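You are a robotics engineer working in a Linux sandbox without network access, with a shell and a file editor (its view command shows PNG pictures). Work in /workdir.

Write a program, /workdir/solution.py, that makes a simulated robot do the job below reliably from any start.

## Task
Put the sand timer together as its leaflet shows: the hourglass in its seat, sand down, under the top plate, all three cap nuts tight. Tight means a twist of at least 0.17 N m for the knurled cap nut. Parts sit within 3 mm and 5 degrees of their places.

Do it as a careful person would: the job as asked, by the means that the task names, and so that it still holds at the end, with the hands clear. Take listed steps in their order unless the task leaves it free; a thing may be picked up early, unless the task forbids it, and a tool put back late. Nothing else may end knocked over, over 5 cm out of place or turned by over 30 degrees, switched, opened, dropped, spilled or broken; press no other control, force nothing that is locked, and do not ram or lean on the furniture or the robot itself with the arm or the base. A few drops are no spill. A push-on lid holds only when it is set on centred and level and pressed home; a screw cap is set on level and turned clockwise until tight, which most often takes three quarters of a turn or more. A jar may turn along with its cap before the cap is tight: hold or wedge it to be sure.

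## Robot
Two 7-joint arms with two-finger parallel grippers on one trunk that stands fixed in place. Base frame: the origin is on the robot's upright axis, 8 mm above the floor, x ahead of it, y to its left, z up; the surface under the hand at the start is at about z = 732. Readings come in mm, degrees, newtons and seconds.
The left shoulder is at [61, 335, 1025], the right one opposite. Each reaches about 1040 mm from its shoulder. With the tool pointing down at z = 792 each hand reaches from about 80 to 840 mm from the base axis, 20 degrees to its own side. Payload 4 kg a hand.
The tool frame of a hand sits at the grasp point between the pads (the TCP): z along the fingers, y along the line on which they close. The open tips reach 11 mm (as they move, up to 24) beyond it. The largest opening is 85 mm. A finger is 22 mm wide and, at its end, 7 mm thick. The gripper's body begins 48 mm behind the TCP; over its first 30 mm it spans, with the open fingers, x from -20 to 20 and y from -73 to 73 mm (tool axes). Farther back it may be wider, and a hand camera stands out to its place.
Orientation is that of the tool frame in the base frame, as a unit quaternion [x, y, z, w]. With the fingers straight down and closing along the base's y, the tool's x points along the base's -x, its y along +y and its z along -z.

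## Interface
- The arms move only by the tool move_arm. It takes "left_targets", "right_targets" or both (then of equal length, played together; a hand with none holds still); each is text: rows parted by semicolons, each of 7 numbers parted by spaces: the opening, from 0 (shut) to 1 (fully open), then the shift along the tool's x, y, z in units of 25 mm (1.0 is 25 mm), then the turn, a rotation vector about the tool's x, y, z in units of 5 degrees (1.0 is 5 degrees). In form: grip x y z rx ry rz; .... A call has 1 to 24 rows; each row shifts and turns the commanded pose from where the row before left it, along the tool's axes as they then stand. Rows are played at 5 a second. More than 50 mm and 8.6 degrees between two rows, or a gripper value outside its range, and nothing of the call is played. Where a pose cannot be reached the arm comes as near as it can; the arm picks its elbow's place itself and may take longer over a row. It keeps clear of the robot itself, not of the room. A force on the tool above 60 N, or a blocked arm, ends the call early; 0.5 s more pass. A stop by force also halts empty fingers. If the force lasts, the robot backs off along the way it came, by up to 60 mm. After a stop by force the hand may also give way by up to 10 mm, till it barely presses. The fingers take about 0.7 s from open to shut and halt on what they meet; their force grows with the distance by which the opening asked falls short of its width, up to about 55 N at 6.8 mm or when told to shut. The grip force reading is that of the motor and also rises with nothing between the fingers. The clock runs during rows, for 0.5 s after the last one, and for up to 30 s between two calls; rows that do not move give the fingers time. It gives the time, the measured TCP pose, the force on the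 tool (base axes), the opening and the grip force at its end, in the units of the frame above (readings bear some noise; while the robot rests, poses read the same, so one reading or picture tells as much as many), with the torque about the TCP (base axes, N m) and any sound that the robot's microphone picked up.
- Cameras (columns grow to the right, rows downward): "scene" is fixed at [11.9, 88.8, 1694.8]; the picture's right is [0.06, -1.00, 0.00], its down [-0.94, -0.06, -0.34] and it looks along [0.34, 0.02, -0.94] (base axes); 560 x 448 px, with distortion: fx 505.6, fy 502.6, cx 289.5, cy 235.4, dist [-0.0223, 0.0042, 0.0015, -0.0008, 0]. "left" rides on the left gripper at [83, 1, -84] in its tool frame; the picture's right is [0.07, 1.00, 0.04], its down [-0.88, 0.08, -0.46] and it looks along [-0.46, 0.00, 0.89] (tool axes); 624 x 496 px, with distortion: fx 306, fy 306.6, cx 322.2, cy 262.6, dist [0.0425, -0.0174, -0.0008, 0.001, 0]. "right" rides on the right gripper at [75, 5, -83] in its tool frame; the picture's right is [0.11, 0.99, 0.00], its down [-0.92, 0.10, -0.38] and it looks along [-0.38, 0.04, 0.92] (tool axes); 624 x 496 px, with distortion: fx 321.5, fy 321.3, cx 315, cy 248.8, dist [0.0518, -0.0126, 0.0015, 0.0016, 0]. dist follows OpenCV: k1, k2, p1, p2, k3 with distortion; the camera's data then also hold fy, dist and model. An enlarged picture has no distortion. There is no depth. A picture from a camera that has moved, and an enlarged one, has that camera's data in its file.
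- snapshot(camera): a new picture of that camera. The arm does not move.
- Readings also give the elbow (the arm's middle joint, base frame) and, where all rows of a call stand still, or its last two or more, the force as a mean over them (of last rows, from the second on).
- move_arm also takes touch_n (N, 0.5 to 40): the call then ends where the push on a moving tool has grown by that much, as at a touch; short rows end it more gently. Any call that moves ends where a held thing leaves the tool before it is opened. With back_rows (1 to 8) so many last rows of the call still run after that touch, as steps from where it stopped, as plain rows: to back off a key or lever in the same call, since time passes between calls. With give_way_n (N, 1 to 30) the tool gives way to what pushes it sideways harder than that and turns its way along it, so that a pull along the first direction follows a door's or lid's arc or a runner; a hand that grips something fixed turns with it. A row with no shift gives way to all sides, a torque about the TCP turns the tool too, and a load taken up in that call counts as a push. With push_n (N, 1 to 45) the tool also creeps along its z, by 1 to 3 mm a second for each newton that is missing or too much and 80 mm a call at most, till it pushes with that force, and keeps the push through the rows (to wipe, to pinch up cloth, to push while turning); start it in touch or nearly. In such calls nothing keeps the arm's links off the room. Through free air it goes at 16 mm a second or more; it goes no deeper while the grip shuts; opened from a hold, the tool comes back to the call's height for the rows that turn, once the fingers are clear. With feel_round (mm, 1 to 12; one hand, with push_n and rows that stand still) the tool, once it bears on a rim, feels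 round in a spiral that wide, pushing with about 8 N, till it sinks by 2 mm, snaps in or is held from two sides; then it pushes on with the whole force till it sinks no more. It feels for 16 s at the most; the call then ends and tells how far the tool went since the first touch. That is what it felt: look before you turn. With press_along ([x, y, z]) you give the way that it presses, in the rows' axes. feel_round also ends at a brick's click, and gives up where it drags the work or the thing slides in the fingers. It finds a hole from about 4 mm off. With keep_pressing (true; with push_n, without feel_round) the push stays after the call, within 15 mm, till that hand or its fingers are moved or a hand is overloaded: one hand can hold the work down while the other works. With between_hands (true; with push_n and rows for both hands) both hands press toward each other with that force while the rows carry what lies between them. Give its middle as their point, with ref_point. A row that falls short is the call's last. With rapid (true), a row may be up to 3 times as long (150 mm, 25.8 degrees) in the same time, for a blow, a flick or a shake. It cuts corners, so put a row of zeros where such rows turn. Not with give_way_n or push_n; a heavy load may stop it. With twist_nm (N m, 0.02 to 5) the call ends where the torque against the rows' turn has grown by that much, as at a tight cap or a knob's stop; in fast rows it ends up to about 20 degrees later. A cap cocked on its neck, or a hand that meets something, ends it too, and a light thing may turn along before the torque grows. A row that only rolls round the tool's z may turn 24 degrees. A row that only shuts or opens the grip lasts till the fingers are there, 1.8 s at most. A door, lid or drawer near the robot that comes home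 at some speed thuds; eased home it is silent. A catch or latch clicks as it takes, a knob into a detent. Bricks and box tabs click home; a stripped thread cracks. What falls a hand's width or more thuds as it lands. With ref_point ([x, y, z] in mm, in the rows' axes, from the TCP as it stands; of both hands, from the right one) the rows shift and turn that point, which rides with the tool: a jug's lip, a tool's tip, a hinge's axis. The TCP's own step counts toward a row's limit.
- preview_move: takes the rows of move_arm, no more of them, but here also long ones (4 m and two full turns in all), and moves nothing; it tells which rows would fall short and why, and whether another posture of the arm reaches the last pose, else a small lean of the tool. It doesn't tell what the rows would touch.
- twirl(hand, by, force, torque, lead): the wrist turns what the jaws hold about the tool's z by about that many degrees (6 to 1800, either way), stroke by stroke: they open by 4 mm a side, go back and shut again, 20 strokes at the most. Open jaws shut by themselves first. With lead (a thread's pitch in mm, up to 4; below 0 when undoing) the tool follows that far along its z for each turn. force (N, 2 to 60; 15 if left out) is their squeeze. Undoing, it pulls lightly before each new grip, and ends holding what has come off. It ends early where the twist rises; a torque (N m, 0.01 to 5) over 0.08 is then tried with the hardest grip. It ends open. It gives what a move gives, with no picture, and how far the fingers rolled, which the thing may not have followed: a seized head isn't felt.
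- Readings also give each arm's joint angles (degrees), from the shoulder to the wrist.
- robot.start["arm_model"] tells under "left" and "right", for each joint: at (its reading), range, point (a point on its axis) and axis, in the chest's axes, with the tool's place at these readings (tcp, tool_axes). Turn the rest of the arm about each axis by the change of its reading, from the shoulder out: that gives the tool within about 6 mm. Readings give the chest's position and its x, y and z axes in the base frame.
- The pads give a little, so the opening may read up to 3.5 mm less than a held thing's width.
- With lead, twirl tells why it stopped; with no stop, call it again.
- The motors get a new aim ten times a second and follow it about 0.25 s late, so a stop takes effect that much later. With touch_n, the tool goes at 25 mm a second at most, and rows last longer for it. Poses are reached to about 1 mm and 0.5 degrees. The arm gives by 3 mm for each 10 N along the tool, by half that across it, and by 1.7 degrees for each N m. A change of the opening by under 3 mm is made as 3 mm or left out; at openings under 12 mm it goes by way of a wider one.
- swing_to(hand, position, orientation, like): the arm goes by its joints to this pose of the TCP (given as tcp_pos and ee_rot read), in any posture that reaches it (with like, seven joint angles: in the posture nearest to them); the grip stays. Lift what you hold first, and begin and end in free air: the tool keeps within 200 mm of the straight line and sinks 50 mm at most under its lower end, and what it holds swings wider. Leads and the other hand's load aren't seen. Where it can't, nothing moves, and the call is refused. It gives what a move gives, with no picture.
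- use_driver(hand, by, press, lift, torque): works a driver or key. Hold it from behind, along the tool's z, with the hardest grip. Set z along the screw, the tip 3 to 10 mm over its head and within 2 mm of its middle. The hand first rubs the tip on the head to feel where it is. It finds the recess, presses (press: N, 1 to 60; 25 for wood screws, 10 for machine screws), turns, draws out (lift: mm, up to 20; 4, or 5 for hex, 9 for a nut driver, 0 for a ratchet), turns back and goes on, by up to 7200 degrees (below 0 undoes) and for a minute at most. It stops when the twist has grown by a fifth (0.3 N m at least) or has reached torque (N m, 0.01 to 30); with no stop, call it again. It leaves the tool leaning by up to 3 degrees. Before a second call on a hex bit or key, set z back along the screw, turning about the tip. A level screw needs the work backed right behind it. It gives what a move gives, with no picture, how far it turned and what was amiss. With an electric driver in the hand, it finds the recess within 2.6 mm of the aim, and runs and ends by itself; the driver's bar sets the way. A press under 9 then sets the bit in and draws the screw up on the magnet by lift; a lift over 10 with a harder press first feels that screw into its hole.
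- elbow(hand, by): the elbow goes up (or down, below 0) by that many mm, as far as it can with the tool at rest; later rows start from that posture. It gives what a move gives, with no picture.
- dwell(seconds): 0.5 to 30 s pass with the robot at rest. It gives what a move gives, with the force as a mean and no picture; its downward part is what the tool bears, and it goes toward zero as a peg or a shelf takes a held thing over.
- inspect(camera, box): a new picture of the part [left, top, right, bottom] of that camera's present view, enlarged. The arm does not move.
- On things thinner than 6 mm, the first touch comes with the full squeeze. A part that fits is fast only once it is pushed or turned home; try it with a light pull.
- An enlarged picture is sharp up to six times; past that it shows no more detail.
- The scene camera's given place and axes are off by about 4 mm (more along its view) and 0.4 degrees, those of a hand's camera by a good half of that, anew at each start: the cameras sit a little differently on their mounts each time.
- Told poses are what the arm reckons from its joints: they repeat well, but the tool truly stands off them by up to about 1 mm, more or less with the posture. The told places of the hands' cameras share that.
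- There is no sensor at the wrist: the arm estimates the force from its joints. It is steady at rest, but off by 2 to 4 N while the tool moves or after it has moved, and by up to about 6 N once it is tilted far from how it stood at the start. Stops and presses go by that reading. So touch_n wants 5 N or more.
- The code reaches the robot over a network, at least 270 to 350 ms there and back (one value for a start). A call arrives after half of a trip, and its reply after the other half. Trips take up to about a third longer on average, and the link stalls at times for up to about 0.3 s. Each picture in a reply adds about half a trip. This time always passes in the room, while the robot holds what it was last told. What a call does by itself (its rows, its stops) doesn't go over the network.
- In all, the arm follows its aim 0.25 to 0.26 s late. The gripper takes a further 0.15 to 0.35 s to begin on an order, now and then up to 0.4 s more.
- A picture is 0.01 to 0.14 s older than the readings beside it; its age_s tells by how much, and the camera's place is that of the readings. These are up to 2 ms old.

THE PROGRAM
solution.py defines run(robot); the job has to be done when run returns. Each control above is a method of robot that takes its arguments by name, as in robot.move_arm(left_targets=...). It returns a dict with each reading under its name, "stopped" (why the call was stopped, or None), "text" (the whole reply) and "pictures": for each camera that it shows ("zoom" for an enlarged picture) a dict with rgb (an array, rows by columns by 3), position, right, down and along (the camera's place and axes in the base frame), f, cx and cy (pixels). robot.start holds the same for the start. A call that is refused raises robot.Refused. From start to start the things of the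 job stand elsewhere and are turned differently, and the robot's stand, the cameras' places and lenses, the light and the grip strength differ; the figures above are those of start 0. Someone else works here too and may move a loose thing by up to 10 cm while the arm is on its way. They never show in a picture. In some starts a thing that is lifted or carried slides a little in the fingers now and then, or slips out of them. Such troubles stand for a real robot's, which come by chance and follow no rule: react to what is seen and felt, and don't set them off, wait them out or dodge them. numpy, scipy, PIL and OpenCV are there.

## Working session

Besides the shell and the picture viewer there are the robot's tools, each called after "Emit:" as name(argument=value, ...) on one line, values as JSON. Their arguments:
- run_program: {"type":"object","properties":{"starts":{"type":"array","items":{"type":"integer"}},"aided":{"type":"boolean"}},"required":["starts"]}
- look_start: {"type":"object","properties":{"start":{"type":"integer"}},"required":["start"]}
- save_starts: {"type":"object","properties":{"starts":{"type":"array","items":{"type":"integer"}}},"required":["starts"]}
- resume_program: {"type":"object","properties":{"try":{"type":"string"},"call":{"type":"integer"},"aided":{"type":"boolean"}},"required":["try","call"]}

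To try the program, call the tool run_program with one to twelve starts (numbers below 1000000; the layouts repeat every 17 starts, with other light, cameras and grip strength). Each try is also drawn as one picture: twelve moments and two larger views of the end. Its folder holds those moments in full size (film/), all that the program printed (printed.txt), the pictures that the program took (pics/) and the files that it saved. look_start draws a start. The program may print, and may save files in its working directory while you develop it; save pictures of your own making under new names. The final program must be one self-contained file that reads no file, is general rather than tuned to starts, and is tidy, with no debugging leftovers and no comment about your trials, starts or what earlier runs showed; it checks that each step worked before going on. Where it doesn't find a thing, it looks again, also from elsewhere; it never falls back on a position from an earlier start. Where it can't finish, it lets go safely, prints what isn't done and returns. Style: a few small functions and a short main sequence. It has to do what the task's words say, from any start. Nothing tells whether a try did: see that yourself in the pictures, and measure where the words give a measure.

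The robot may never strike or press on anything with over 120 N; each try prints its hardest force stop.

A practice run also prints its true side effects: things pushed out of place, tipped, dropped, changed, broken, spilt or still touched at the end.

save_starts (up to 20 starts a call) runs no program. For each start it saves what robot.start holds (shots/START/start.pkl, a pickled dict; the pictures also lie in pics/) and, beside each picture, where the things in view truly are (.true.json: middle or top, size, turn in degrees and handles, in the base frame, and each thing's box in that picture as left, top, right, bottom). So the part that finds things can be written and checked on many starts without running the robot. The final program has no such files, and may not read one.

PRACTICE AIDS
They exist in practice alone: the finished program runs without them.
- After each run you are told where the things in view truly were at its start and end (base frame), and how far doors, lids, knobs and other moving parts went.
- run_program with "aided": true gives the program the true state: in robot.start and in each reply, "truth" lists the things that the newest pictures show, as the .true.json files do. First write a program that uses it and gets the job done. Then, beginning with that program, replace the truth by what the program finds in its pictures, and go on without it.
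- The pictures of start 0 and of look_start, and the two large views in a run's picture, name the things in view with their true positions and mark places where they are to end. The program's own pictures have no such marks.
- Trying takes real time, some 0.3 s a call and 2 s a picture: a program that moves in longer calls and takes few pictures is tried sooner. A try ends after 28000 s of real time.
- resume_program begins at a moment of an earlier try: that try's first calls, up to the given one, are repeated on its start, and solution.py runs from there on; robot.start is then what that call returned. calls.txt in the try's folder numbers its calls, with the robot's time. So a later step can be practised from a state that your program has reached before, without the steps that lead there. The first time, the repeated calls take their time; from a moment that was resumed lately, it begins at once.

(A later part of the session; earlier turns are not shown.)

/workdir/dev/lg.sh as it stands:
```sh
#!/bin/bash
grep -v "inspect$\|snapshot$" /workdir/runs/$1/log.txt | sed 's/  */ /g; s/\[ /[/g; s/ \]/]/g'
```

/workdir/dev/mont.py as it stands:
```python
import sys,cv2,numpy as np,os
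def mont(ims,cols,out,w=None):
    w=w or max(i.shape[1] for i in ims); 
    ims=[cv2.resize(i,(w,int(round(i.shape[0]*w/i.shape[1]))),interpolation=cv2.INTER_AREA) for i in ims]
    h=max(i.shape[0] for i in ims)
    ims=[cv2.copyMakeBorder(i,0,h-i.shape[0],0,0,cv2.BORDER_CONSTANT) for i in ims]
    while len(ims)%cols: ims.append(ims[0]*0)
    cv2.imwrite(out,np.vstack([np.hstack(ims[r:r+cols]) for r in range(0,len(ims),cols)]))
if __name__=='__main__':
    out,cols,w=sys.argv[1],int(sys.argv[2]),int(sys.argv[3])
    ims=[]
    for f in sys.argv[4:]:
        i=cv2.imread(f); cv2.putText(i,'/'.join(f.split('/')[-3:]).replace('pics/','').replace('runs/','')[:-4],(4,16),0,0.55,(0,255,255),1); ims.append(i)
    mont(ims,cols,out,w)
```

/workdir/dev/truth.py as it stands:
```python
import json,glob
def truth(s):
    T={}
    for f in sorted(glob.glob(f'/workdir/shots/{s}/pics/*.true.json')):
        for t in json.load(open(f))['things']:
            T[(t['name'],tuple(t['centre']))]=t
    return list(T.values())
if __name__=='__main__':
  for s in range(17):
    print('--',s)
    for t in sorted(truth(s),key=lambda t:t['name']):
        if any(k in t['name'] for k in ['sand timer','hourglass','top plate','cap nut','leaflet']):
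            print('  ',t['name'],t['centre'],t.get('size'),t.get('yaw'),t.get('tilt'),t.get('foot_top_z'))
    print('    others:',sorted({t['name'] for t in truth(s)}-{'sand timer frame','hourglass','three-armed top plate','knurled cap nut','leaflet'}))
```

```bash
cd /workdir; dev/lg.sh 026_start12 | grep "PRINT\|TRUTH\|thud\|stopped in\|FOUND\|EXAM\|pick>jaws\|FIT hourglass 1" | cut -c1-260 | head -50; ls runs/026_start12 runs/026_start12/film
```

```text
 FOUND ('fra', [510.0, -87.0, 827.0], [0.0, 0.0, 1.0]) ('hou', [531.0, 53.0, 812.0], [0.0, 0.0, 1.0]) ('top', [363.0, 162.0, 751.0], [0.0, 0.0, 1.0]) ('cap', [333.0, -162.0, 753.0], [0.0, 0.0, 1.0]) ('cap', [395.0, 40.0, 753.0], [0.0, 0.0, 1.0]) ('cap', [440.0
 TRUTH ('frame', [510.0, -86.0, 829.0], 0) ('glass', [531.0, 55.0, 814.0], 0) ('plate', [370.0, 170.0, 752.0], 0) ('p nut', [333.0, -160.0, 754.0], 0) ('p nut', [395.0, 42.0, 754.0], 0) ('p nut', [440.0, -169.0, 754.0], 0)
41 measure>touch_height>feel r t87 [547.8, -93.0, 936.5] h28.8 l-0.2 F [-2.8, 1.1, -1.9] w 0.0 74.9 q7 -17.3 ez 1334.9 stopped in row 14 (right hand): TOUCH 
44 measure>touch_height>feel r t93 [548.2, -93.1, 936.5] h28.8 l0.1 F [-0.2, -0.4, 0.4] w 0.0 74.5 q7 -17.0 ez 1335.9 stopped in row 13 (right hand): TOUCH 
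50 measure>touch_height>feel r t110 [329.3, -59.5, 769.0] h45.7 l-0.3 F [-0.5, -0.5, 1.0] w 0.0 74.7 q7 -39.2 ez 1340.2 stopped in row 11 (right hand): TOUCH 
53 measure>touch_height>feel r t116 [330.2, -59.7, 768.9] h45.7 l-0.1 F [0.0, -3.0, -0.2] w 0.0 74.5 q7 -39.3 ez 1340.8 stopped in row 11 (right hand): TOUCH 
 EXAM hourglass up 1 [530.06 55.94 815.54] axis [0. 0. 1.] 1.00 1.00 0.00 0.20 0.13 0.00 0.00 0.00 0.01 0.33 0.01 0.00 0.00 0.00
 FIT hourglass 1 q1.00 d [0.12 -0.13 0.] [0. 0. -0.06] at [529.88 55.95 747.02] -135.1 s1.054
65 pick>jaws r t136 [530.0, 56.4, 896.4] h44.9 l0.2 F [-1.5, -1.2, -0.8] w 27.5 93.4 q7 -13.5 ez 1278.1
70 put_hourglass>travel r t145 [569.8, -20.4, 946.1] h-23.4 l-0.2 F [-2.0, 1.7, -1.7] w 0.0 65.9 q7 -66.6 ez 1315.0 stopped in row 12 (right hand): the held thing left the tool; the commanded pose is now the measured one
PRINT Trouble: TEST DROP of the hourglass at 16/20 [542. -47. 947.].
 FOUND ('fra', [510.0, -85.0, 829.0], [0.0, 0.0, 1.0]) ('hou', [606.0, 73.0, 769.0], [0.31, 0.95, 0.0]) ('top', [362.0, 165.0, 752.0], [0.0, 0.0, 1.0]) ('cap', [332.0, -159.0, 754.0], [0.0, 0.0, 1.0]) ('cap', [395.0, 43.0, 754.0], [0.0, 0.0, 1.0]) ('cap', [440
 TRUTH ('frame', [510.0, -86.0, 829.0], 0) ('glass', [606.0, 73.0, 768.0], 90) ('plate', [370.0, 170.0, 752.0], 0) ('p nut', [333.0, -160.0, 754.0], 0) ('p nut', [395.0, 42.0, 754.0], 0) ('p nut', [440.0, -169.0, 754.0], 0)
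 EXAM hourglass up 0 [605.79 73.39 768.59] axis [0.31 0.95 0.] 0.78 0.03 0.25 0.10 0.34 0.15 0.02 0.03 0.02 0.08 0.44 0.14 0.01 0.03
 FIT hourglass 1 q0.99 d [-0. -0.13 -0.42] [0.46 -0. -0.] at [584.03 7.97 768.59] -112.0 s1.054
114 pick>jaws r t226 [621.7, 126.1, 781.6] h72.1 l45.3 F [-2.4, -0.4, -0.8] w 40.5 90.1 q7 22.7 ez 1173.3
PRINT Trouble: the right hand has no proper hold of the hourglass.
 FOUND ('fra', [510.0, -86.0, 829.0], [0.0, 0.0, 1.0]) ('hou', [607.0, 74.0, 769.0], [0.31, 0.95, 0.0]) ('top', [362.0, 165.0, 752.0], [0.0, 0.0, 1.0]) ('cap', [333.0, -159.0, 754.0], [0.0, 0.0, 1.0]) ('cap', [395.0, 43.0, 754.0], [0.0, 0.0, 1.0]) ('cap', [440
 TRUTH ('frame', [510.0, -86.0, 829.0], 0) ('glass', [607.0, 74.0, 768.0], 90) ('plate', [370.0, 170.0, 752.0], 0) ('p nut', [333.0, -160.0, 754.0], 0) ('p nut', [395.0, 42.0, 754.0], 0) ('p nut', [440.0, -169.0, 754.0], 0)
 EXAM hourglass up 0 [606.13 74.68 768.59] axis [0.31 0.95 0.] 0.77 0.04 0.02 0.17 0.35 0.14 0.00 0.03 0.16 0.12 0.44 0.14 0.01 0.02
 FIT hourglass 1 q1.00 d [-0. 0.15 0.43] [-0.06 -0. -0.] at [584.92 9.98 768.59] -112.0 s1.054
156 pick>jaws r t314 [627.0, 135.3, 786.2] h-108.4 l-15.1 F [-1.0, 0.7, 0.6] w 28.1 93.2 q7 -116.7 ez 1040.9
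PRINT Trouble: there is no free spot on the table.
PRINT Trouble: there is no free spot on the table.
PRINT Trouble: there is no free spot on the table.
PRINT Trouble: there is no free spot on the table.
PRINT Trouble: there is no free spot on the table.
PRINT Trouble: there is no free spot on the table.
PRINT Trouble: there is no free spot on the table.
PRINT Trouble: there is no free spot on the table.
PRINT Trouble: there is no free spot on the table.
PRINT Trouble: there is no free spot on the table.
PRINT Trouble: there is no free spot on the table.
PRINT Trouble: there is no free spot on the table.
PRINT Trouble: there is no free spot on the table.
PRINT Trouble: there is no free spot on the table.
PRINT Trouble: there is no free spot on the table.
PRINT Trouble: there is no free spot on the table.
PRINT Trouble: there is no free spot on the table.
PRINT Trouble: there is no free spot on the table.
PRINT Trouble: there is no free spot on the table.
PRINT Trouble: there is no free spot on the table.
PRINT Trouble: there is no free spot on the table.
PRINT Trouble: there is no free spot on the table.
PRINT Not done: seat the hourglass, put the top plate on, fit and tighten nut 1, fit and tighten nut 2, fit and tighten nut 3.
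runs/026_start12:
calls.txt
film
film.png
log.txt
pics
printed.txt
rec.pkl
solution.py

runs/026_start12/film:
00_0s.png
01_83s.png
02_173s.png
03_272s.png
04_509s.png
05_770s.png
06_1049s.png
07_1429s.png
08_1946s.png
09_2272s.png
10_2650s.png
11_3090s.png
```

View /workdir/runs/026_start12/film.png

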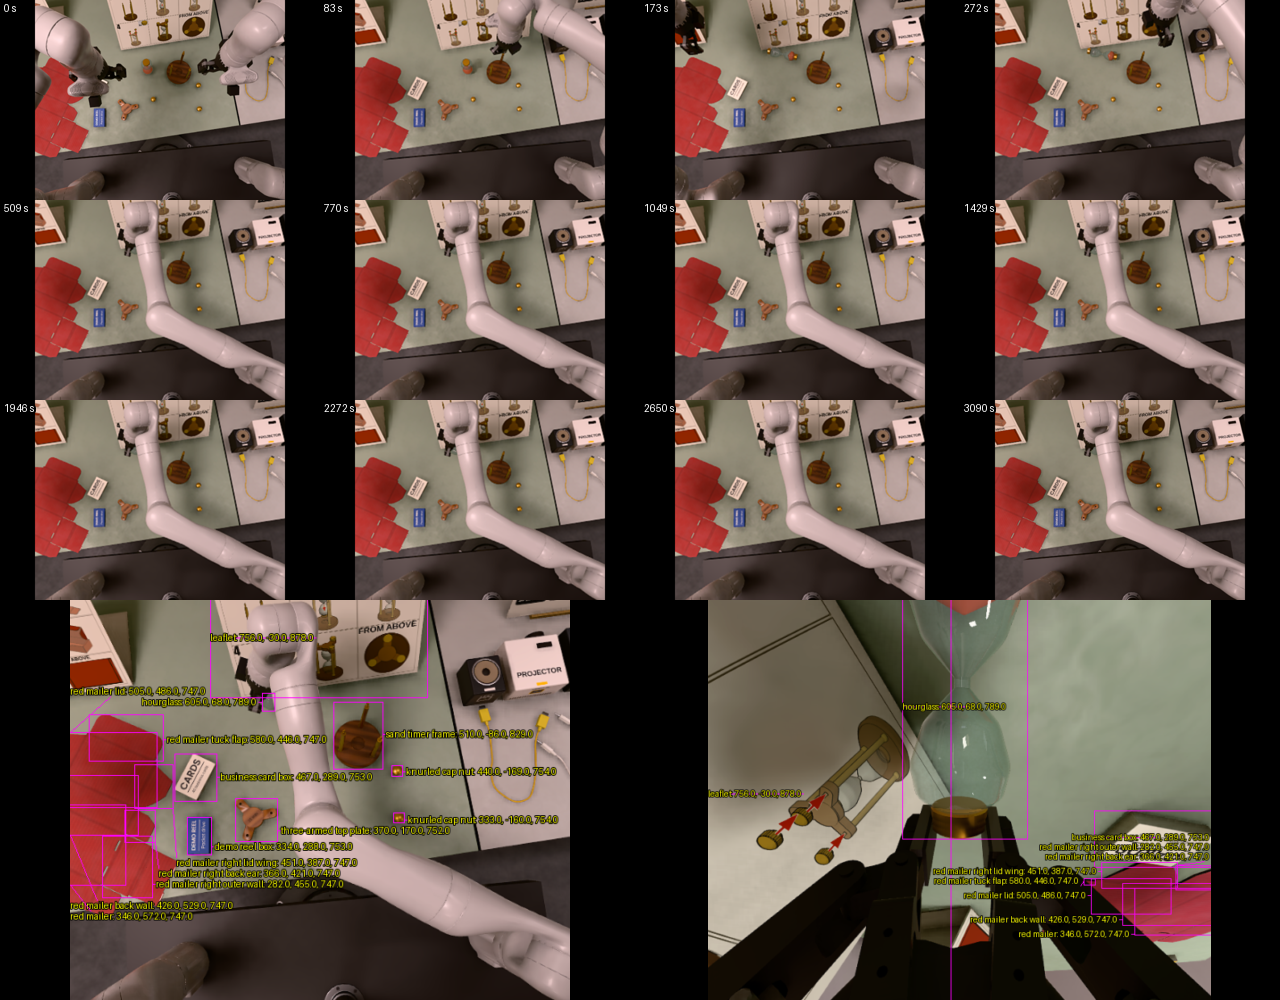

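```bash
cd /workdir; dev/lg.sh 026_start12 | awk '/^14[5-9] /{f=1} f' | grep -v ERR | cut -c1-330 | head -24;  dev/lg.sh 026_start12 | grep -c preview_move; dev/lg.sh 026_start12 | awk '/^9[5-9] /{f=1} f' | grep -v ERR | cut -c1-300 | head -14; cat dev/off.py
```

```text
145 examine>travel r t285 [572.4, 47.3, 991.2] h36.5 l0.1 F [-1.9, -0.4, -2.0] w 85.3 0.1 q7 -12.0 ez 1275.1
 EXAM hourglass up 0 [606.13 74.68 768.59] axis [0.31 0.95 0.] 0.77 0.04 0.02 0.17 0.35 0.14 0.00 0.03 0.16 0.12 0.44 0.14 0.01 0.02
147 plan_grasp>reaches preview_move every row is in reach
148 pick>travel r t296 [619.2, 113.4, 990.4] h-108.5 l-15.0 F [-1.8, 0.1, -0.6] w 45.1 0.0 q7 -127.7 ez 1136.0
149 pick>creep r t302 [620.2, 114.2, 874.7] h-108.3 l-15.0 F [-2.2, -1.6, 0.8] w 45.1 0.0 q7 -115.9 ez 1093.0
150 pick>creep r t303 [620.5, 115.8, 864.6] h-108.3 l-15.0 F [-2.1, 0.4, 1.3] w 45.1 0.0 q7 -115.7 ez 1088.0
151 pick>creep r t306 [622.9, 124.6, 825.2] h-108.3 l-15.0 F [-0.1, -0.1, 0.3] w 45.1 0.0 q7 -115.8 ez 1064.1
 FIT hourglass 1 q1.00 d [-0. 0.15 0.43] [-0.06 -0. -0.] at [584.92 9.98 768.59] -112.0 s1.054
153 pick>creep r t309 [624.4, 131.0, 805.4] h-108.3 l-15.0 F [-1.3, -1.1, -0.4] w 45.1 0.1 q7 -116.3 ez 1049.2
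154 pick>creep r t310 [626.1, 133.7, 792.6] h-108.3 l-15.0 F [-0.7, 0.4, 0.2] w 45.1 0.1 q7 -116.8 ez 1044.0
155 pick>creep r t312 [626.8, 135.9, 787.2] h-108.3 l-15.0 F [-2.4, -0.2, 2.0] w 45.1 0.0 q7 -117.0 ez 1041.1
156 pick>jaws r t314 [627.0, 135.3, 786.2] h-108.4 l-15.1 F [-1.0, 0.7, 0.6] w 28.1 93.2 q7 -116.7 ez 1040.9
157 pick r t317 [623.6, 125.2, 833.6] h-108.3 l-15.2 F [-1.0, -0.9, -3.5] w 28.1 93.9 q7 -116.3 ez 1070.0
158 set_down>free_spot>reaches preview_move right hand would fall short: row 8, 9, 10, 11, 12, 13, 14 (row 8: joint 4 at its end (1 is at the shoulder); short by 3.0 mm and 9.0 degrees; another 
159 set_down>free_spot>reaches preview_move right hand would fall short: row 9, 10, 11, 12, 13, 14, 15 (row 9: joint 4 at its end (1 is at the shoulder); short by 3.0 mm and 8.0 degrees; another
160 set_down>free_spot>reaches preview_move right hand would fall short: row 5, 6, 7, 8, 9, 10, 11, 12, 13, 14, 15, 16, 17, 18 (row 5: joint 4 at its end (1 is at the shoulder); short by 3.0 mm 
161 set_down>free_spot>reaches preview_move right hand would fall short: row 7, 8, 9, 10, 11, 12, 13 (row 7: joint 4 at its end (1 is at the shoulder); short by 2.0 mm and 11.0 degrees; another 
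162 set_down>free_spot>reaches preview_move right hand would fall short: row 6, 7, 8, 9, 10, 11, 12, 13, 14 (row 6: joint 4 at its end (1 is at the shoulder); short by 3.0 mm and 9.0 degrees; an
163 set_down>free_spot>reaches preview_move right hand would fall short: row 5, 6, 7, 8, 9, 10, 11, 12, 13, 14, 15, 16, 17, 18, 19 (row 5: joint 4 at its end (1 is at the shoulder); short by 3.0
164 set_down>free_spot>reaches preview_move right hand would fall short: row 7, 8, 9, 10, 11, 12 (row 7: joint 4 at its end (1 is at the shoulder); short by 3.0 mm and 8.0 degrees; another postu
165 set_down>free_spot>reaches preview_move right hand would fall short: row 5, 6, 7, 8, 9, 10, 11, 12, 13, 14, 15, 16, 17, 18 (row 5: joint 4 at its end (1 is at the shoulder); short by 3.0 mm 
166 set_down>free_spot>reaches preview_move right hand would fall short: row 6, 7, 8, 9, 10, 11, 12, 13, 14 (row 6: joint 4 at its end (1 is at the shoulder); short by 4.0 mm and 10.0 degrees; a
167 set_down>free_spot>reaches preview_move right hand would fall short: row 7, 8, 9, 10, 11, 12 (row 7: joint 4 at its end (1 is at the shoulder); short by 3.0 mm and 8.0 degrees; another postu
168 set_down>free_spot>reaches preview_move right hand would fall short: row 7, 8, 9, 10, 11, 12, 13, 14 (row 7: joint 4 at its end (1 is at the shoulder); short by 5.0 mm and 18.0 degrees; anot
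5514
95 survey>travel r t184 [360.2, -319.6, 1075.0] h-89.8 l-0.2 F [-2.1, -0.6, 0.1] w 84.8 0.1 q7 -91.3 ez 1444.9
97 survey>travel r t187 [340.1, -121.0, 1075.2] h-75.0 l-0.1 F [-0.9, -1.2, -2.0] w 84.8 0.0 q7 -114.8 ez 1443.0
99 survey>travel r t191 [560.5, -119.3, 1076.2] h-74.9 l-0.1 F [-0.2, -0.6, -0.2] w 84.8 0.1 q7 -104.9 ez 1373.1
101 survey>travel r t194 [579.9, -320.8, 1076.0] h-90.1 l-0.1 F [-2.7, -0.6, -1.3] w 84.8 0.1 q7 -96.7 ez 1388.9
 FIT frame 8 q0.99 d [-0.28 -0.04 0.] [0. 0. 1.43] at [510.09 -85.27 745.4] 103.4 s1.054
 FIT hourglass 8 q0.63 d [1.48 -0. 0.] [0. 0. 0.25] at [591.48 27.5 745.4] 0.2 s1.054
 FIT hourglass 8 q0.99 d [-0. 1.08 -0.66] [4.13 -0. -0.] at [585.08 7.95 768.59] -112.0 s1.054
 FIT top plate 8 q0.99 d [-0.06 0.01 0.] [0. 0. 2.43] at [362.45 164.97 745.4] 38.4 s1.054
 FIT cap nut 8 q1.00 d [-0.21 0.99 0.] [0. 0. 0.22] at [332.29 -159.01 745.4] 0.2 s1.054
 FIT cap nut 8 q1.00 d [-0.07 0.48 0.] [0. 0. -0.15] at [394.93 42.98 745.4] -0.1 s1.054
 FIT cap nut 8 q1.00 d [0.2 -0.55 0.] [0. 0. -0.02] at [440.2 -168.05 745.4] -0.0 s1.054
 FOUND ('fra', [510.0, -85.0, 829.0], [0.0, 0.0, 1.0]) ('hou', [606.0, 73.0, 769.0], [0.31, 0.95, 0.0]) ('top', [362.0, 165.0, 752.0], [0.0, 0.0, 1.0]) ('cap', [332.0, -159.0, 754.0], [0.0, 0.0, 1.0]) ('cap', [395.0, 43.0, 754.0], [0.0, 0.0, 1.0]) ('cap', [440.0, -168.0, 754.0], [0.0, 0.0, 1.0])
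 TRUTH ('frame', [510.0, -86.0, 829.0], 0) ('glass', [606.0, 73.0, 768.0], 90) ('plate', [370.0, 170.0, 752.0], 0) ('p nut', [333.0, -160.0, 754.0], 0) ('p nut', [395.0, 42.0, 754.0], 0) ('p nut', [440.0, -169.0, 754.0], 0)
103 examine>travel r t202 [572.0, 46.9, 990.6] h36.6 l-0.3 F [-2.8, 0.4, -0.9] w 84.8 0.0 q7 -11.9 ez 1272.8
import pickle,glob,os,sys,cv2,numpy as np,json
sys.path.insert(0,'/workdir/dev')
from mont import mont
from truth import truth
def build(parts=None):
    files=sorted(glob.glob('/workdir/dev/p[0-9]*.py'))
    src=''.join(open(f).read() for f in files)
    open('/workdir/dev/S.py','w').write(src)
build()
import S
np.set_printoptions(precision=2, suppress=True, linewidth=200)
class Fake: pass
def load(run):
    """returns arms, list of (call index, name, View)"""
    run='/workdir/runs/'+run
    rec=pickle.load(open(run+'/rec.pkl','rb'))
    ims={}
    for f in sorted(glob.glob(run+'/pics/*.png')):
        if 'scene' in f: continue
        im=cv2.imread(f)[:,:,::-1].copy(); ims[int(im.sum())]=(im,f)
    def fill(r):
        for c,p in list(r['pictures'].items()):
            if c!='scene': p['rgb'],p['file']=ims.get(p['rgb'],(np.zeros((496,624,3),np.uint8),None))
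    fill(rec[0][2]); rb=Fake(); rb.start=rec[0][2]
    arms={s:S.Arm(rb,s) for s in ('left','right')}; out=[]
    for i,(n,kw,r) in enumerate(rec[1:],1):
        if isinstance(r,str): continue
        if 't' in r:
            for a in arms.values(): a.reading=r
        if n in('snapshot','inspect'):
            fill(r); p=r['pictures'].get('zoom') or r['pictures'][kw['camera']]
            v=S.View(p,arms[kw['camera']]); v.call=i; v.kind=n; v.file=p['file']; out.append(v)
    return arms,out
RUNS=['013_start0']+['014_start%d'%s for s in (18,19,21,22,24,25,26,28,30,31,32,33)]
def start_of(run): return int(run.split('start')[1])
def bgr(v): return np.ascontiguousarray(np.clip(v.rgb,0,255).astype(np.uint8)[:,:,::-1])
def gt(r):
    s=start_of(r)%17; T={}
    for t in truth(s)+truth(s+17): T[(t['name'],tuple(np.round(np.array(t['centre'][:2])/8)))]=t
    out={'nut':[], 'leaflet':[]}
    for t in T.values():
        n=t['name']; c=np.array(t['centre'],float); z=t['foot_top_z'] if 'foot_top_z' in t else [0,0]; c[2]=z[0]
        if 'timer frame' in n: out['frame']=(c,t['yaw']+90,(z[1]-z[0])/158.5)
        elif n=='hourglass': out['hourglass']=(c,0)
        elif 'top plate' in n: out['plate']=(c-8*S.toward(t['yaw']+90),t['yaw']+90)
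        elif 'cap nut' in n: out['nut'].append(c)
        elif 'leaflet' in n: out['leaflet'].append((c,t['yaw'],t['size']))
    return out
def draw(v,parts,scene=None,reach=1.2):
    im=bgr(v); cov=v.cover(scene or parts)
    for p in parts:
        pts,n,e,tol,f,_=S.match_edges(p,v,cov,reach); px=v.project(p.at(pts)); err=((px-e)*n).sum(1)/tol
        for a,b,ff,er in zip(px,e,f,err):
            cv2.circle(im,tuple(np.round(a).astype(int)),1,(0,255,0) if ff and abs(er)<2.5 else (0,0,255) if not ff else (255,0,255),-1)
    return im
```

```bash
cd /workdir; for r in runs/01[3-9]* runs/02[0-4]*; do [ -f $r/log.txt ] && grep -H "held thing left\|thud" $r/log.txt | sed 's/  */ /g' | cut -c6-150; done; for r in runs/020*; do echo $r $(grep -c . $r/printed.txt) $(tail -1 $r/printed.txt | cut -c1-80) $(sort $r/printed.txt | uniq -c | sort -rn | head -3 | cut -c1-90); done
```

```text
017_start34/log.txt:191 pick l t416 [501.6, 178.3, 810.2] h26.5 l-0.0 F [0.1, -0.2, -2.0] w 0.0 32.0 q7 -84.7 ez 1301.0 stopped in row 6 (left ha
017_start34/log.txt:PRINT Trouble: the left arm did not arrive: stopped in row 6 (left hand): the held thing left the tool; the commanded pose is
017_start35/log.txt:193 put_nut>carry>travel r t552 [453.5, 3.1, 977.4] h28.9 l0.3 F [1.0, -0.3, 0.4] w 0.0 57.8 q7 -17.0 ez 1384.0 heard: thud s
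017_start35/log.txt:PRINT Trouble: the right arm did not arrive: stopped in row 12 (right hand): the held thing left the tool; the commanded pose
017_start35/log.txt:354 make_safe>set_down>creep r t986 [489.0, -221.5, 926.3] h38.6 l-0.1 F [1.3, 1.1, 0.2] w 0.0 57.8 q7 20.9 ez 1404.9 heard: 
017_start35/log.txt:PRINT Trouble: the right arm did not arrive: stopped in row 11 (right hand): the held thing left the tool; the commanded pose
019_start1/log.txt:303 _run>survey>travel r t726 [368.9, -413.4, 924.1] h-89.8 l0.0 F [-1.2, -2.9, 0.0] w 85.2 0.0 q7 -72.1 ez 1437.8 heard: thud
019_start3/log.txt:350 _run>survey>travel r t826 [368.1, -400.1, 939.2] h-89.8 l0.0 F [0.3, 0.9, -0.3] w 84.8 0.1 q7 -75.2 ez 1440.0 heard: thud
020_start38/log.txt:62 put_hourglass>travel r t132 [477.2, -210.5, 945.3] h-40.6 l-0.1 F [-1.6, 0.8, 0.8] w 0.0 38.2 q7 -66.2 ez 1407.9 stopped i
020_start38/log.txt:PRINT Trouble: the right arm did not arrive: stopped in row 18 (right hand): the held thing left the tool; the commanded pose
020_start40/log.txt:58 pick r t124 [479.7, 48.9, 936.4] h45.3 l-0.4 F [-0.1, 1.3, 1.0] w 0.0 32.3 q7 -16.5 ez 1318.2 stopped in row 5 (right hand
020_start40/log.txt:PRINT Trouble: the right arm did not arrive: stopped in row 5 (right hand): the held thing left the tool; the commanded pose 
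020_start40/log.txt:162 put_plate>travel r t343 [456.2, -115.5, 873.1] h131.1 l-0.4 F [0.3, 1.3, 0.7] w 0.0 33.5 q7 74.7 ez 1359.1 stopped in row
020_start40/log.txt:PRINT Trouble: the right arm did not arrive: stopped in row 4 (right hand): the held thing left the tool; the commanded pose 
020_start40/log.txt:324 pick r t861 [469.8, 81.3, 823.9] h44.4 l-0.1 F [-1.0, 1.6, 1.0] w 0.0 31.0 q7 -5.8 ez 1300.8 stopped in row 6 (right hand
020_start40/log.txt:PRINT Trouble: the right arm did not arrive: stopped in row 6 (right hand): the held thing left the tool; the commanded pose 
020_start40/log.txt:365 pick r t946 [482.9, 77.2, 824.9] h45.0 l0.2 F [-1.2, 1.0, 1.4] w 0.0 31.3 q7 -22.7 ez 1262.0 stopped in row 6 (right hand
020_start40/log.txt:PRINT Trouble: the right arm did not arrive: stopped in row 6 (right hand): the held thing left the tool; the commanded pose 
020_start40/log.txt:488 set_down>creep l t1380 [531.9, -21.0, 876.4] h-37.1 l0.2 F [0.1, 0.8, -0.2] w 0.0 28.9 q7 -9.8 ez 1310.1 heard: thud stop
020_start40/log.txt:PRINT Trouble: the left arm did not arrive: stopped in row 24 (left hand): the held thing left the tool; the commanded pose i
020_start42/log.txt:129 put_plate>travel r t274 [359.7, 81.4, 990.3] h25.0 l0.2 F [1.7, -0.2, 0.9] w 0.0 64.6 q7 -49.3 ez 1364.1 heard: thud stop
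020_start42/log.txt:PRINT Trouble: the right arm did not arrive: stopped in row 24 (right hand): the held thing left the tool; the commanded pose
020_start42/log.txt:270 put_nut>travel r t709 [431.2, 22.5, 936.9] h45.5 l0.5 F [1.1, 0.4, 0.3] w 0.0 55.7 q7 -3.5 ez 1378.2 heard: thud stopped 
020_start42/log.txt:PRINT Trouble: the right arm did not arrive: stopped in row 9 (right hand): the held thing left the tool; the commanded pose 
020_start42/log.txt:313 set_down>travel r t793 [529.6, -15.1, 990.2] h123.8 l-0.1 F [1.0, -0.8, -0.4] w 0.0 64.7 q7 63.5 ez 1297.0 heard: thud st
020_start42/log.txt:PRINT Trouble: the right arm did not arrive: stopped in row 16 (right hand): the held thing left the tool; the commanded pose
020_start42/log.txt:354 pick r t876 [389.3, -11.8, 823.1] h45.2 l0.0 F [1.0, -1.4, 0.7] w 0.0 46.2 q7 -30.4 ez 1333.1 stopped in row 6 (right han
020_start42/log.txt:PRINT Trouble: the right arm did not arrive: stopped in row 6 (right hand): the held thing left the tool; the commanded pose 
023_start38/log.txt:146 withdraw>make_safe>set_down>travel r t434 [425.0, -58.1, 945.1] h53.7 l0.5 F [-0.8, 0.6, -0.4] w 0.0 36.6 q7 -8.6 ez 1376
023_start38/log.txt:PRINT Trouble: the right arm did not arrive: stopped in row 24 (right hand): the held thing left the tool; the commanded pose
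runs/020_start36 2 The sand timer is assembled. 1 Trouble: the hourglass is not where it was expected. 1 The sand timer is assembled.
runs/020_start37 1 The sand timer is assembled. 1 The sand timer is assembled.
runs/020_start38 9 Not done: seat the hourglass, put the top plate on, fit and tighten nut 1, fit a 7 Trouble: the hourglass was not found. 1 Trouble: the right arm did not arrive: stopped in row 18 (right hand): the held th 1 Not done: seat the hourglass, put the top plate on, fit and tighten nut 1, fit and
runs/020_start39 2 The sand timer is assembled. 1 Trouble: the cap nut is not where it was expected. 1 The sand timer is assembled.
runs/020_start40 6 The sand timer is assembled. 2 Trouble: the right arm did not arrive: stopped in row 6 (right hand): the held thi 1 Trouble: the right arm did not arrive: stopped in row 5 (right hand): the held thi 1 Trouble: the right arm did not arrive: stopped in row 4 (right hand): the held thi
runs/020_start41 1 The sand timer is assembled. 1 The sand timer is assembled.
runs/020_start42 6 The sand timer is assembled. 1 Trouble: the top plate is not where it was expected. 1 Trouble: the right arm did not arrive: stopped in row 9 (right hand): the held thi 1 Trouble: the right arm did not arrive: stopped in row 6 (right hand): the held thi
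runs/020_start43 9 Not done: put the top plate on, fit and tighten nut 1, fit and tighten nut 2, fi 5 Trouble: the cap nut was not found. 3 Trouble: the top plate is not where it was expected. 1 Not done: put the top plate on, fit and tighten nut 1, fit and tighten nut 2, fit
runs/020_start44 1 The sand timer is assembled. 1 The sand timer is assembled.
runs/020_start45 10 Not done: fit and tighten nut 2, fit and tighten nut 3. 4 Trouble: the cap nut was not found. 2 Trouble: the cap nut is not where it was expected. 1 Trouble: there is no clear way to the cap nut.
runs/020_start46 1 The sand timer is assembled. 1 The sand timer is assembled.
runs/020_start50 1 The sand timer is assembled. 1 The sand timer is assembled.
```

```bash
cd /workdir; for r in 020_start43 020_start45; do echo == $r; dev/lg.sh $r | grep -B2 "PRINT" | grep -v "^--" | cut -c1-170 | head -26; done
```

```text
== 020_start43
 ERR [-0.39 -0.58 0.1] [-0.25 -0.2 0.03]
 FIT top plate 1 q0.52 d [-1.71 -1.58 0.] [0. 0. -0.04] at [482.28 115.88 751.6] 167.9 s0.979
PRINT Trouble: the top plate is not where it was expected.
 FIT cap nut 16 q0.69 d [0. -1.98 -2.4] [1.54 0. -0.] at [389.73 -169.8 762.03] 176.0 s0.979
 FIT cap nut 16 q0.71 d [0. 2.02 2.08] [-4.91 -0. 0.] at [340.61 -207.17 762.03] 8.0 s0.979
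PRINT Trouble: the cap nut was not found.
 FIT cap nut 16 q0.70 d [0. -2.31 -1.9] [3.65 -0. -0.] at [389.94 -170.89 762.03] -176.0 s0.979
 FIT cap nut 16 q0.67 d [0. 1.44 2.15] [-6.51 -0. 0.] at [340.63 -207.75 762.03] 8.0 s0.979
PRINT Trouble: the cap nut was not found.
 ERR [-0.35 -0.06 0.1] [0.03 -0.16 -0.03]
 FIT top plate 1 q0.48 d [-0.95 1.7 0.] [0. 0. -0.57] at [481.31 116.13 751.6] -72.6 s0.979
PRINT Trouble: the top plate is not where it was expected.
 FIT cap nut 16 q0.71 d [0. -1.94 -2.27] [3.39 0. -0.] at [389.86 -169.85 762.03] 176.0 s0.979
 FIT cap nut 16 q0.73 d [0. 1.99 2.13] [-4.19 -0. 0.] at [340.56 -207.21 762.03] 8.0 s0.979
PRINT Trouble: the cap nut was not found.
 ERR [-0.6 0.54 -0.1] [0.09 -0.07 0.11]
 FIT top plate 1 q0.46 d [-1.01 1.34 0.] [0. 0. -0.65] at [481.41 116.05 751.6] -72.7 s0.979
PRINT Trouble: the top plate is not where it was expected.
 FIT cap nut 16 q0.70 d [0. -2.01 -2.33] [0.65 0. -0.] at [389.81 -169.77 762.03] 176.0 s0.979
 FIT cap nut 16 q0.70 d [0. 1.88 2.17] [-3.65 -0. 0.] at [340.54 -207.33 762.03] 8.0 s0.979
PRINT Trouble: the cap nut was not found.
 FIT cap nut 16 q0.68 d [0. -1.79 -2.41] [1.79 -0. -0.] at [389.71 -169.99 762.03] 176.0 s0.979
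 FIT cap nut 16 q0.70 d [0. 1.62 2.4] [-4.31 -0. 0.] at [340.35 -207.62 762.03] 8.0 s0.979
PRINT Trouble: the cap nut was not found.
450 withdraw>park r t872 [380.0, -519.9, 1080.9] h-60.0 l0.2 F [1.2, -3.1, -1.2] w 85.2 0.0 q7 -28.7 ez 1441.1
451 withdraw>park>swing r t873 [380.2, -519.5, 1079.4] h-59.9 l0.1 F [0.2, -3.4, -0.3] w 85.2 0.1 q7 -28.8 ez 1441.3
== 020_start45
 FIT frame 1 q0.98 d [-0.11 0.04 0.] [0. 0. 0.06] at [351.67 83.23 733.8] -21.1 s1.031
 FIT top plate held 1 q0.40 d [-1.57 0.72 0.01] [0.03 -0.14 0.58] at [42.98 1.38 26.16] 99.8 s1.031
PRINT Trouble: the top plate is not where it was expected.
 FIT frame 1 q0.93 d [0.57 1.42 0.] [0. 0. -0.83] at [352.9 83.16 733.8] -23.0 s1.031
 FIT cap nut 1 q0.00 d [0. 0. 0.] [0. 0. 0.] at [41.23 0. 160.81] 67.0 s1.031
PRINT Trouble: the cap nut is not where it was expected.
325 examine>travel l t755 [330.0, 83.7, 978.7] h-43.0 l0.2 F [-2.4, -1.6, 0.5] w 85.1 0.1 q7 -8.9 ez 1432.2
 EXAM cap nut up 1 [372.79 43.18 742.25] axis [0. 0. 1.] 0.77 0.85 0.47 0.75 0.50 0.64 0.83 0.67 0.54 0.83 0.31 0.56 0.88 0.64 bore 0.070
PRINT Trouble: there is no clear way to the cap nut.
 FIT frame 1 q0.96 d [-0.17 0.14 0.] [0. 0. -0.05] at [352.72 83.09 733.8] -23.1 s1.031
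 FIT cap nut held 1 q0.07 d [-0.58 0.06 0.] [0. 0. 0.] at [-1.17 0.22 39.5] 67.1 s1.031
PRINT Trouble: the cap nut is not where it was expected.
 ERR [0.41 1.89 -0.11] [-0.16 -0.05 -0.57]
417 withdraw>make_safe>set_down>feel l t947 [490.1, -23.4, 757.5] h-38.9 l0.2 F [0.0, -0.3, 5.6] w 21.3 86.3 q7 -18.9 ez 1272.1
PRINT Trouble: the left hand felt nothing under it.
 FIT cap nut 16 q0.71 d [0. -10.41 -6.49] [2.31 0. -0.] at [483.22 -257.92 744.78] -168.0 s1.031
 FIT cap nut 16 q0.61 d [0. 7.98 -5.28] [-1.3 0. -0.] at [452.41 -272.45 744.78] 168.0 s1.031
PRINT Trouble: the cap nut was not found.
 FIT cap nut 16 q0.70 d [0. -10.51 -6.48] [1.82 0. -0.] at [483.2 -257.83 744.78] -168.0 s1.031
 FIT cap nut 16 q0.63 d [0. 8.18 -5.36] [-0.88 0. -0.] at [452.28 -272.63 744.78] 168.0 s1.031
PRINT Trouble: the cap nut was not found.
 FIT cap nut 16 q0.70 d [0. -10.69 -6.14] [1.95 0. 0.] at [483.51 -257.58 744.78] -168.0 s1.031
 FIT cap nut 16 q0.61 d [0. 7.92 -5.33] [-2.35 0. -0.] at [452.37 -272.38 744.78] 168.0 s1.031
PRINT Trouble: the cap nut was not found.
 FIT cap nut 16 q0.63 d [0. -8.56 2.54] [6.77 -0. 0.] at [441.29 -277.17 744.78] 152.0 s1.031
 FIT cap nut 16 q0.63 d [0. 8.02 -5.52] [-1.45 0. -0.] at [452.17 -272.44 744.78] 168.0 s1.031
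```

```bash
cd /workdir; dev/lg.sh 020_start45 | grep -B36 -m2 "PRINT" | tail -37 | grep -v ERR | cut -c1-170; diff <(sed -n '/^def mount/,/^def put_nut/p' runs/020_start45/solution.py) <(sed -n '/^def mount/,/^def put_nut/p' dev/p7_steps.py) | head -70
```

```text
260 put_nut>mount>sunk>feel l t643 [385.9, 67.8, 924.9] h-112.7 l0.1 F [-1.0, -0.7, 1.1] w 21.3 86.5 q7 50.6 ez 1392.8 stopped in row 12 (left hand): TOUCH t
 FEEL [0.49 -0.49 11.1] [0.35 0.1 0.08]
261 put_nut>mount>look l t645 [389.4, 66.9, 948.6] h-112.6 l-0.1 F [0.8, -1.0, 2.5] w 21.3 86.8 q7 52.3 ez 1397.0
 FIT frame 1 q1.00 d [0.01 0.06 0.] [0. 0. -0.05] at [351.62 82.97 733.8] -22.7 s1.031
 FIT cap nut held 1 q1.00 d [0.27 -0.14 0.] [0. 0. -0.] at [-0.5 0.05 27.2] 67.3 s1.031
264 put_nut>mount>sunk>creep l t647 [389.4, 66.7, 941.8] h-112.7 l-0.1 F [-1.3, -1.8, 2.0] w 21.3 86.8 q7 51.9 ez 1394.8
265 put_nut>mount>sunk>creep l t648 [389.8, 66.9, 936.5] h-112.6 l0.5 F [-1.1, -1.2, 0.9] w 21.3 86.3 q7 52.1 ez 1395.0
266 put_nut>mount>sunk>feel l t652 [389.6, 66.2, 922.0] h-112.7 l0.1 F [-1.4, -0.7, 2.0] w 21.3 86.5 q7 50.8 ez 1390.0 stopped in row 14 (left hand): TOUCH t
 FEEL [0.28 -0.22 13.9] [0.1 0.06 0.03]
267 put_nut>mount>let_go>jaws l t654 [389.4, 66.6, 922.1] h-112.2 l0.3 F [-0.8, -1.0, 1.7] w 31.9 0.1 q7 50.5 ez 1390.8
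268 put_nut>mount>let_go l t656 [389.2, 66.7, 979.2] h-112.2 l0.2 F [0.0, 1.6, 0.9] w 31.9 0.1 q7 54.1 ez 1405.2
 FIT frame 1 q1.00 d [0.68 -0.7 0.] [0. 0. 0.62] at [351.98 82.06 733.8] -22.1 s1.031
 FIT cap nut 1 q1.00 d [0.19 0.34 0.] [0. 0. -0.15] at [40.9 0.19 160.81] 67.7 s1.031
271 tighten>hold_frame>travel l t660 [390.1, 67.2, 978.9] h-38.8 l0.2 F [-0.5, -0.9, 1.4] w 31.9 0.1 q7 -10.1 ez 1417.0
 FIT frame 1 q0.99 d [0.03 -0.02 0.] [0. 0. -0.04] at [352. 82.04 733.8] -22.2 s1.031
273 tighten>hold_frame>plan_hold>reaches preview_move right hand would fall short: row 11, 12, 13, 14, 15, 16 (row 11: the arm would meet the robot's body; short by 25.0 
274 tighten>hold_frame>plan_hold>reaches preview_move right hand would fall short: row 10, 11, 12, 15, 17 (row 10: the arm would meet the robot's body; short by 12.0 mm a
275 tighten>hold_frame>plan_hold>reaches preview_move right hand would fall short: row 11, 12, 13, 14, 15, 16 (row 11: the arm would meet the robot's body; short by 9.0 m
276 tighten>hold_frame>plan_hold>reaches preview_move right hand would fall short: row 10, 11, 12, 13, 14, 15, 16 (row 10: the arm would meet the robot's body; short by 1
277 tighten>hold_frame>plan_hold>reaches preview_move right hand would fall short: row 10, 11, 12, 13, 14, 15, 16, 17 (row 10: the arm would meet the robot's body; short 
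278 tighten>hold_frame>plan_hold>reaches preview_move every row is in reach
279 tighten>hold_frame r t668 [231.8, 76.9, 980.8] h-12.3 l65.1 F [1.8, -0.2, 2.6] w 26.0 0.0 q7 -151.1 ez 1331.1
 FIT frame 1 q0.99 d [-0.16 -0.04 0.] [0. 0. -0.01] at [351.84 82.05 733.8] -22.2 s1.031
281 tighten>hold_frame>creep r t674 [232.7, 77.7, 863.7] h-12.4 l65.1 F [0.5, -0.5, 3.0] w 26.0 0.0 q7 -163.5 ez 1255.9
282 tighten>hold_frame>creep r t676 [236.7, 77.0, 851.9] h-12.3 l64.9 F [2.7, -0.3, 2.2] w 26.0 0.1 q7 -164.5 ez 1248.2
283 tighten>hold_frame>creep r t679 [272.3, 66.2, 835.5] h-12.3 l65.1 F [0.4, -0.2, 2.2] w 26.0 0.0 q7 -166.1 ez 1242.9
284 tighten>hold_frame>creep r t682 [308.3, 60.1, 818.7] h-12.0 l64.9 F [0.4, 0.7, 3.2] w 26.0 0.1 q7 -166.7 ez 1234.0
285 tighten>hold_frame>jaws r t684 [308.1, 60.0, 818.4] h-12.0 l64.9 F [0.3, -0.5, 2.6] w 9.7 86.7 q7 -166.8 ez 1234.0
286 tighten>gap_under_nut l t686 [390.3, 67.4, 951.3] h-38.7 l0.2 F [-0.3, -0.4, 2.1] w 31.9 0.2 q7 -11.2 ez 1412.1
 FIT frame 1 q0.93 d [0.57 1.42 0.] [0. 0. -0.83] at [352.9 83.16 733.8] -23.0 s1.031
 FIT cap nut 1 q0.00 d [0. 0. 0.] [0. 0. 0.] at [41.23 0. 160.81] 67.0 s1.031
PRINT Trouble: the cap nut is not where it was expected.
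16c16,17
<         arm.feel(sink + 21)
---
>         if not arm.feel(sink + 21):
>             raise Trouble(f"there is nothing under the {part.kind.name}")
19,20c20
<     locate(bench, arm, frame)
<     if part.kind is not PLATE:
---
>     if part.kind is NUT:    # it sinks so little that the height of its underside is felt first, beside the bore
22c22
<         part.local = part.local @ rigid(UP * sunk(0, 4.3 * part.scale))
---
>         part.local = part.local @ rigid(UP * np.clip(sunk(0, 4.3 * part.scale), -4, 4))
32a33,38
> def over(bench, arm, point):
>     """The fingertips at a point on the frame, turned so that the camera sees it against the table, not the wood."""
>     inward = bearing(bench.frame.place - point)
>     return backed(hand_pose(point, inward + np.clip(wrap(arm.outward(point) - inward), -90, 90)), TIP)
> 
> 
38c44
<         travel(bench, arm, hand_pose(frame.place, arm.outward(frame.place)))
---
>         travel(bench, arm, over(bench, arm, part.place))
```

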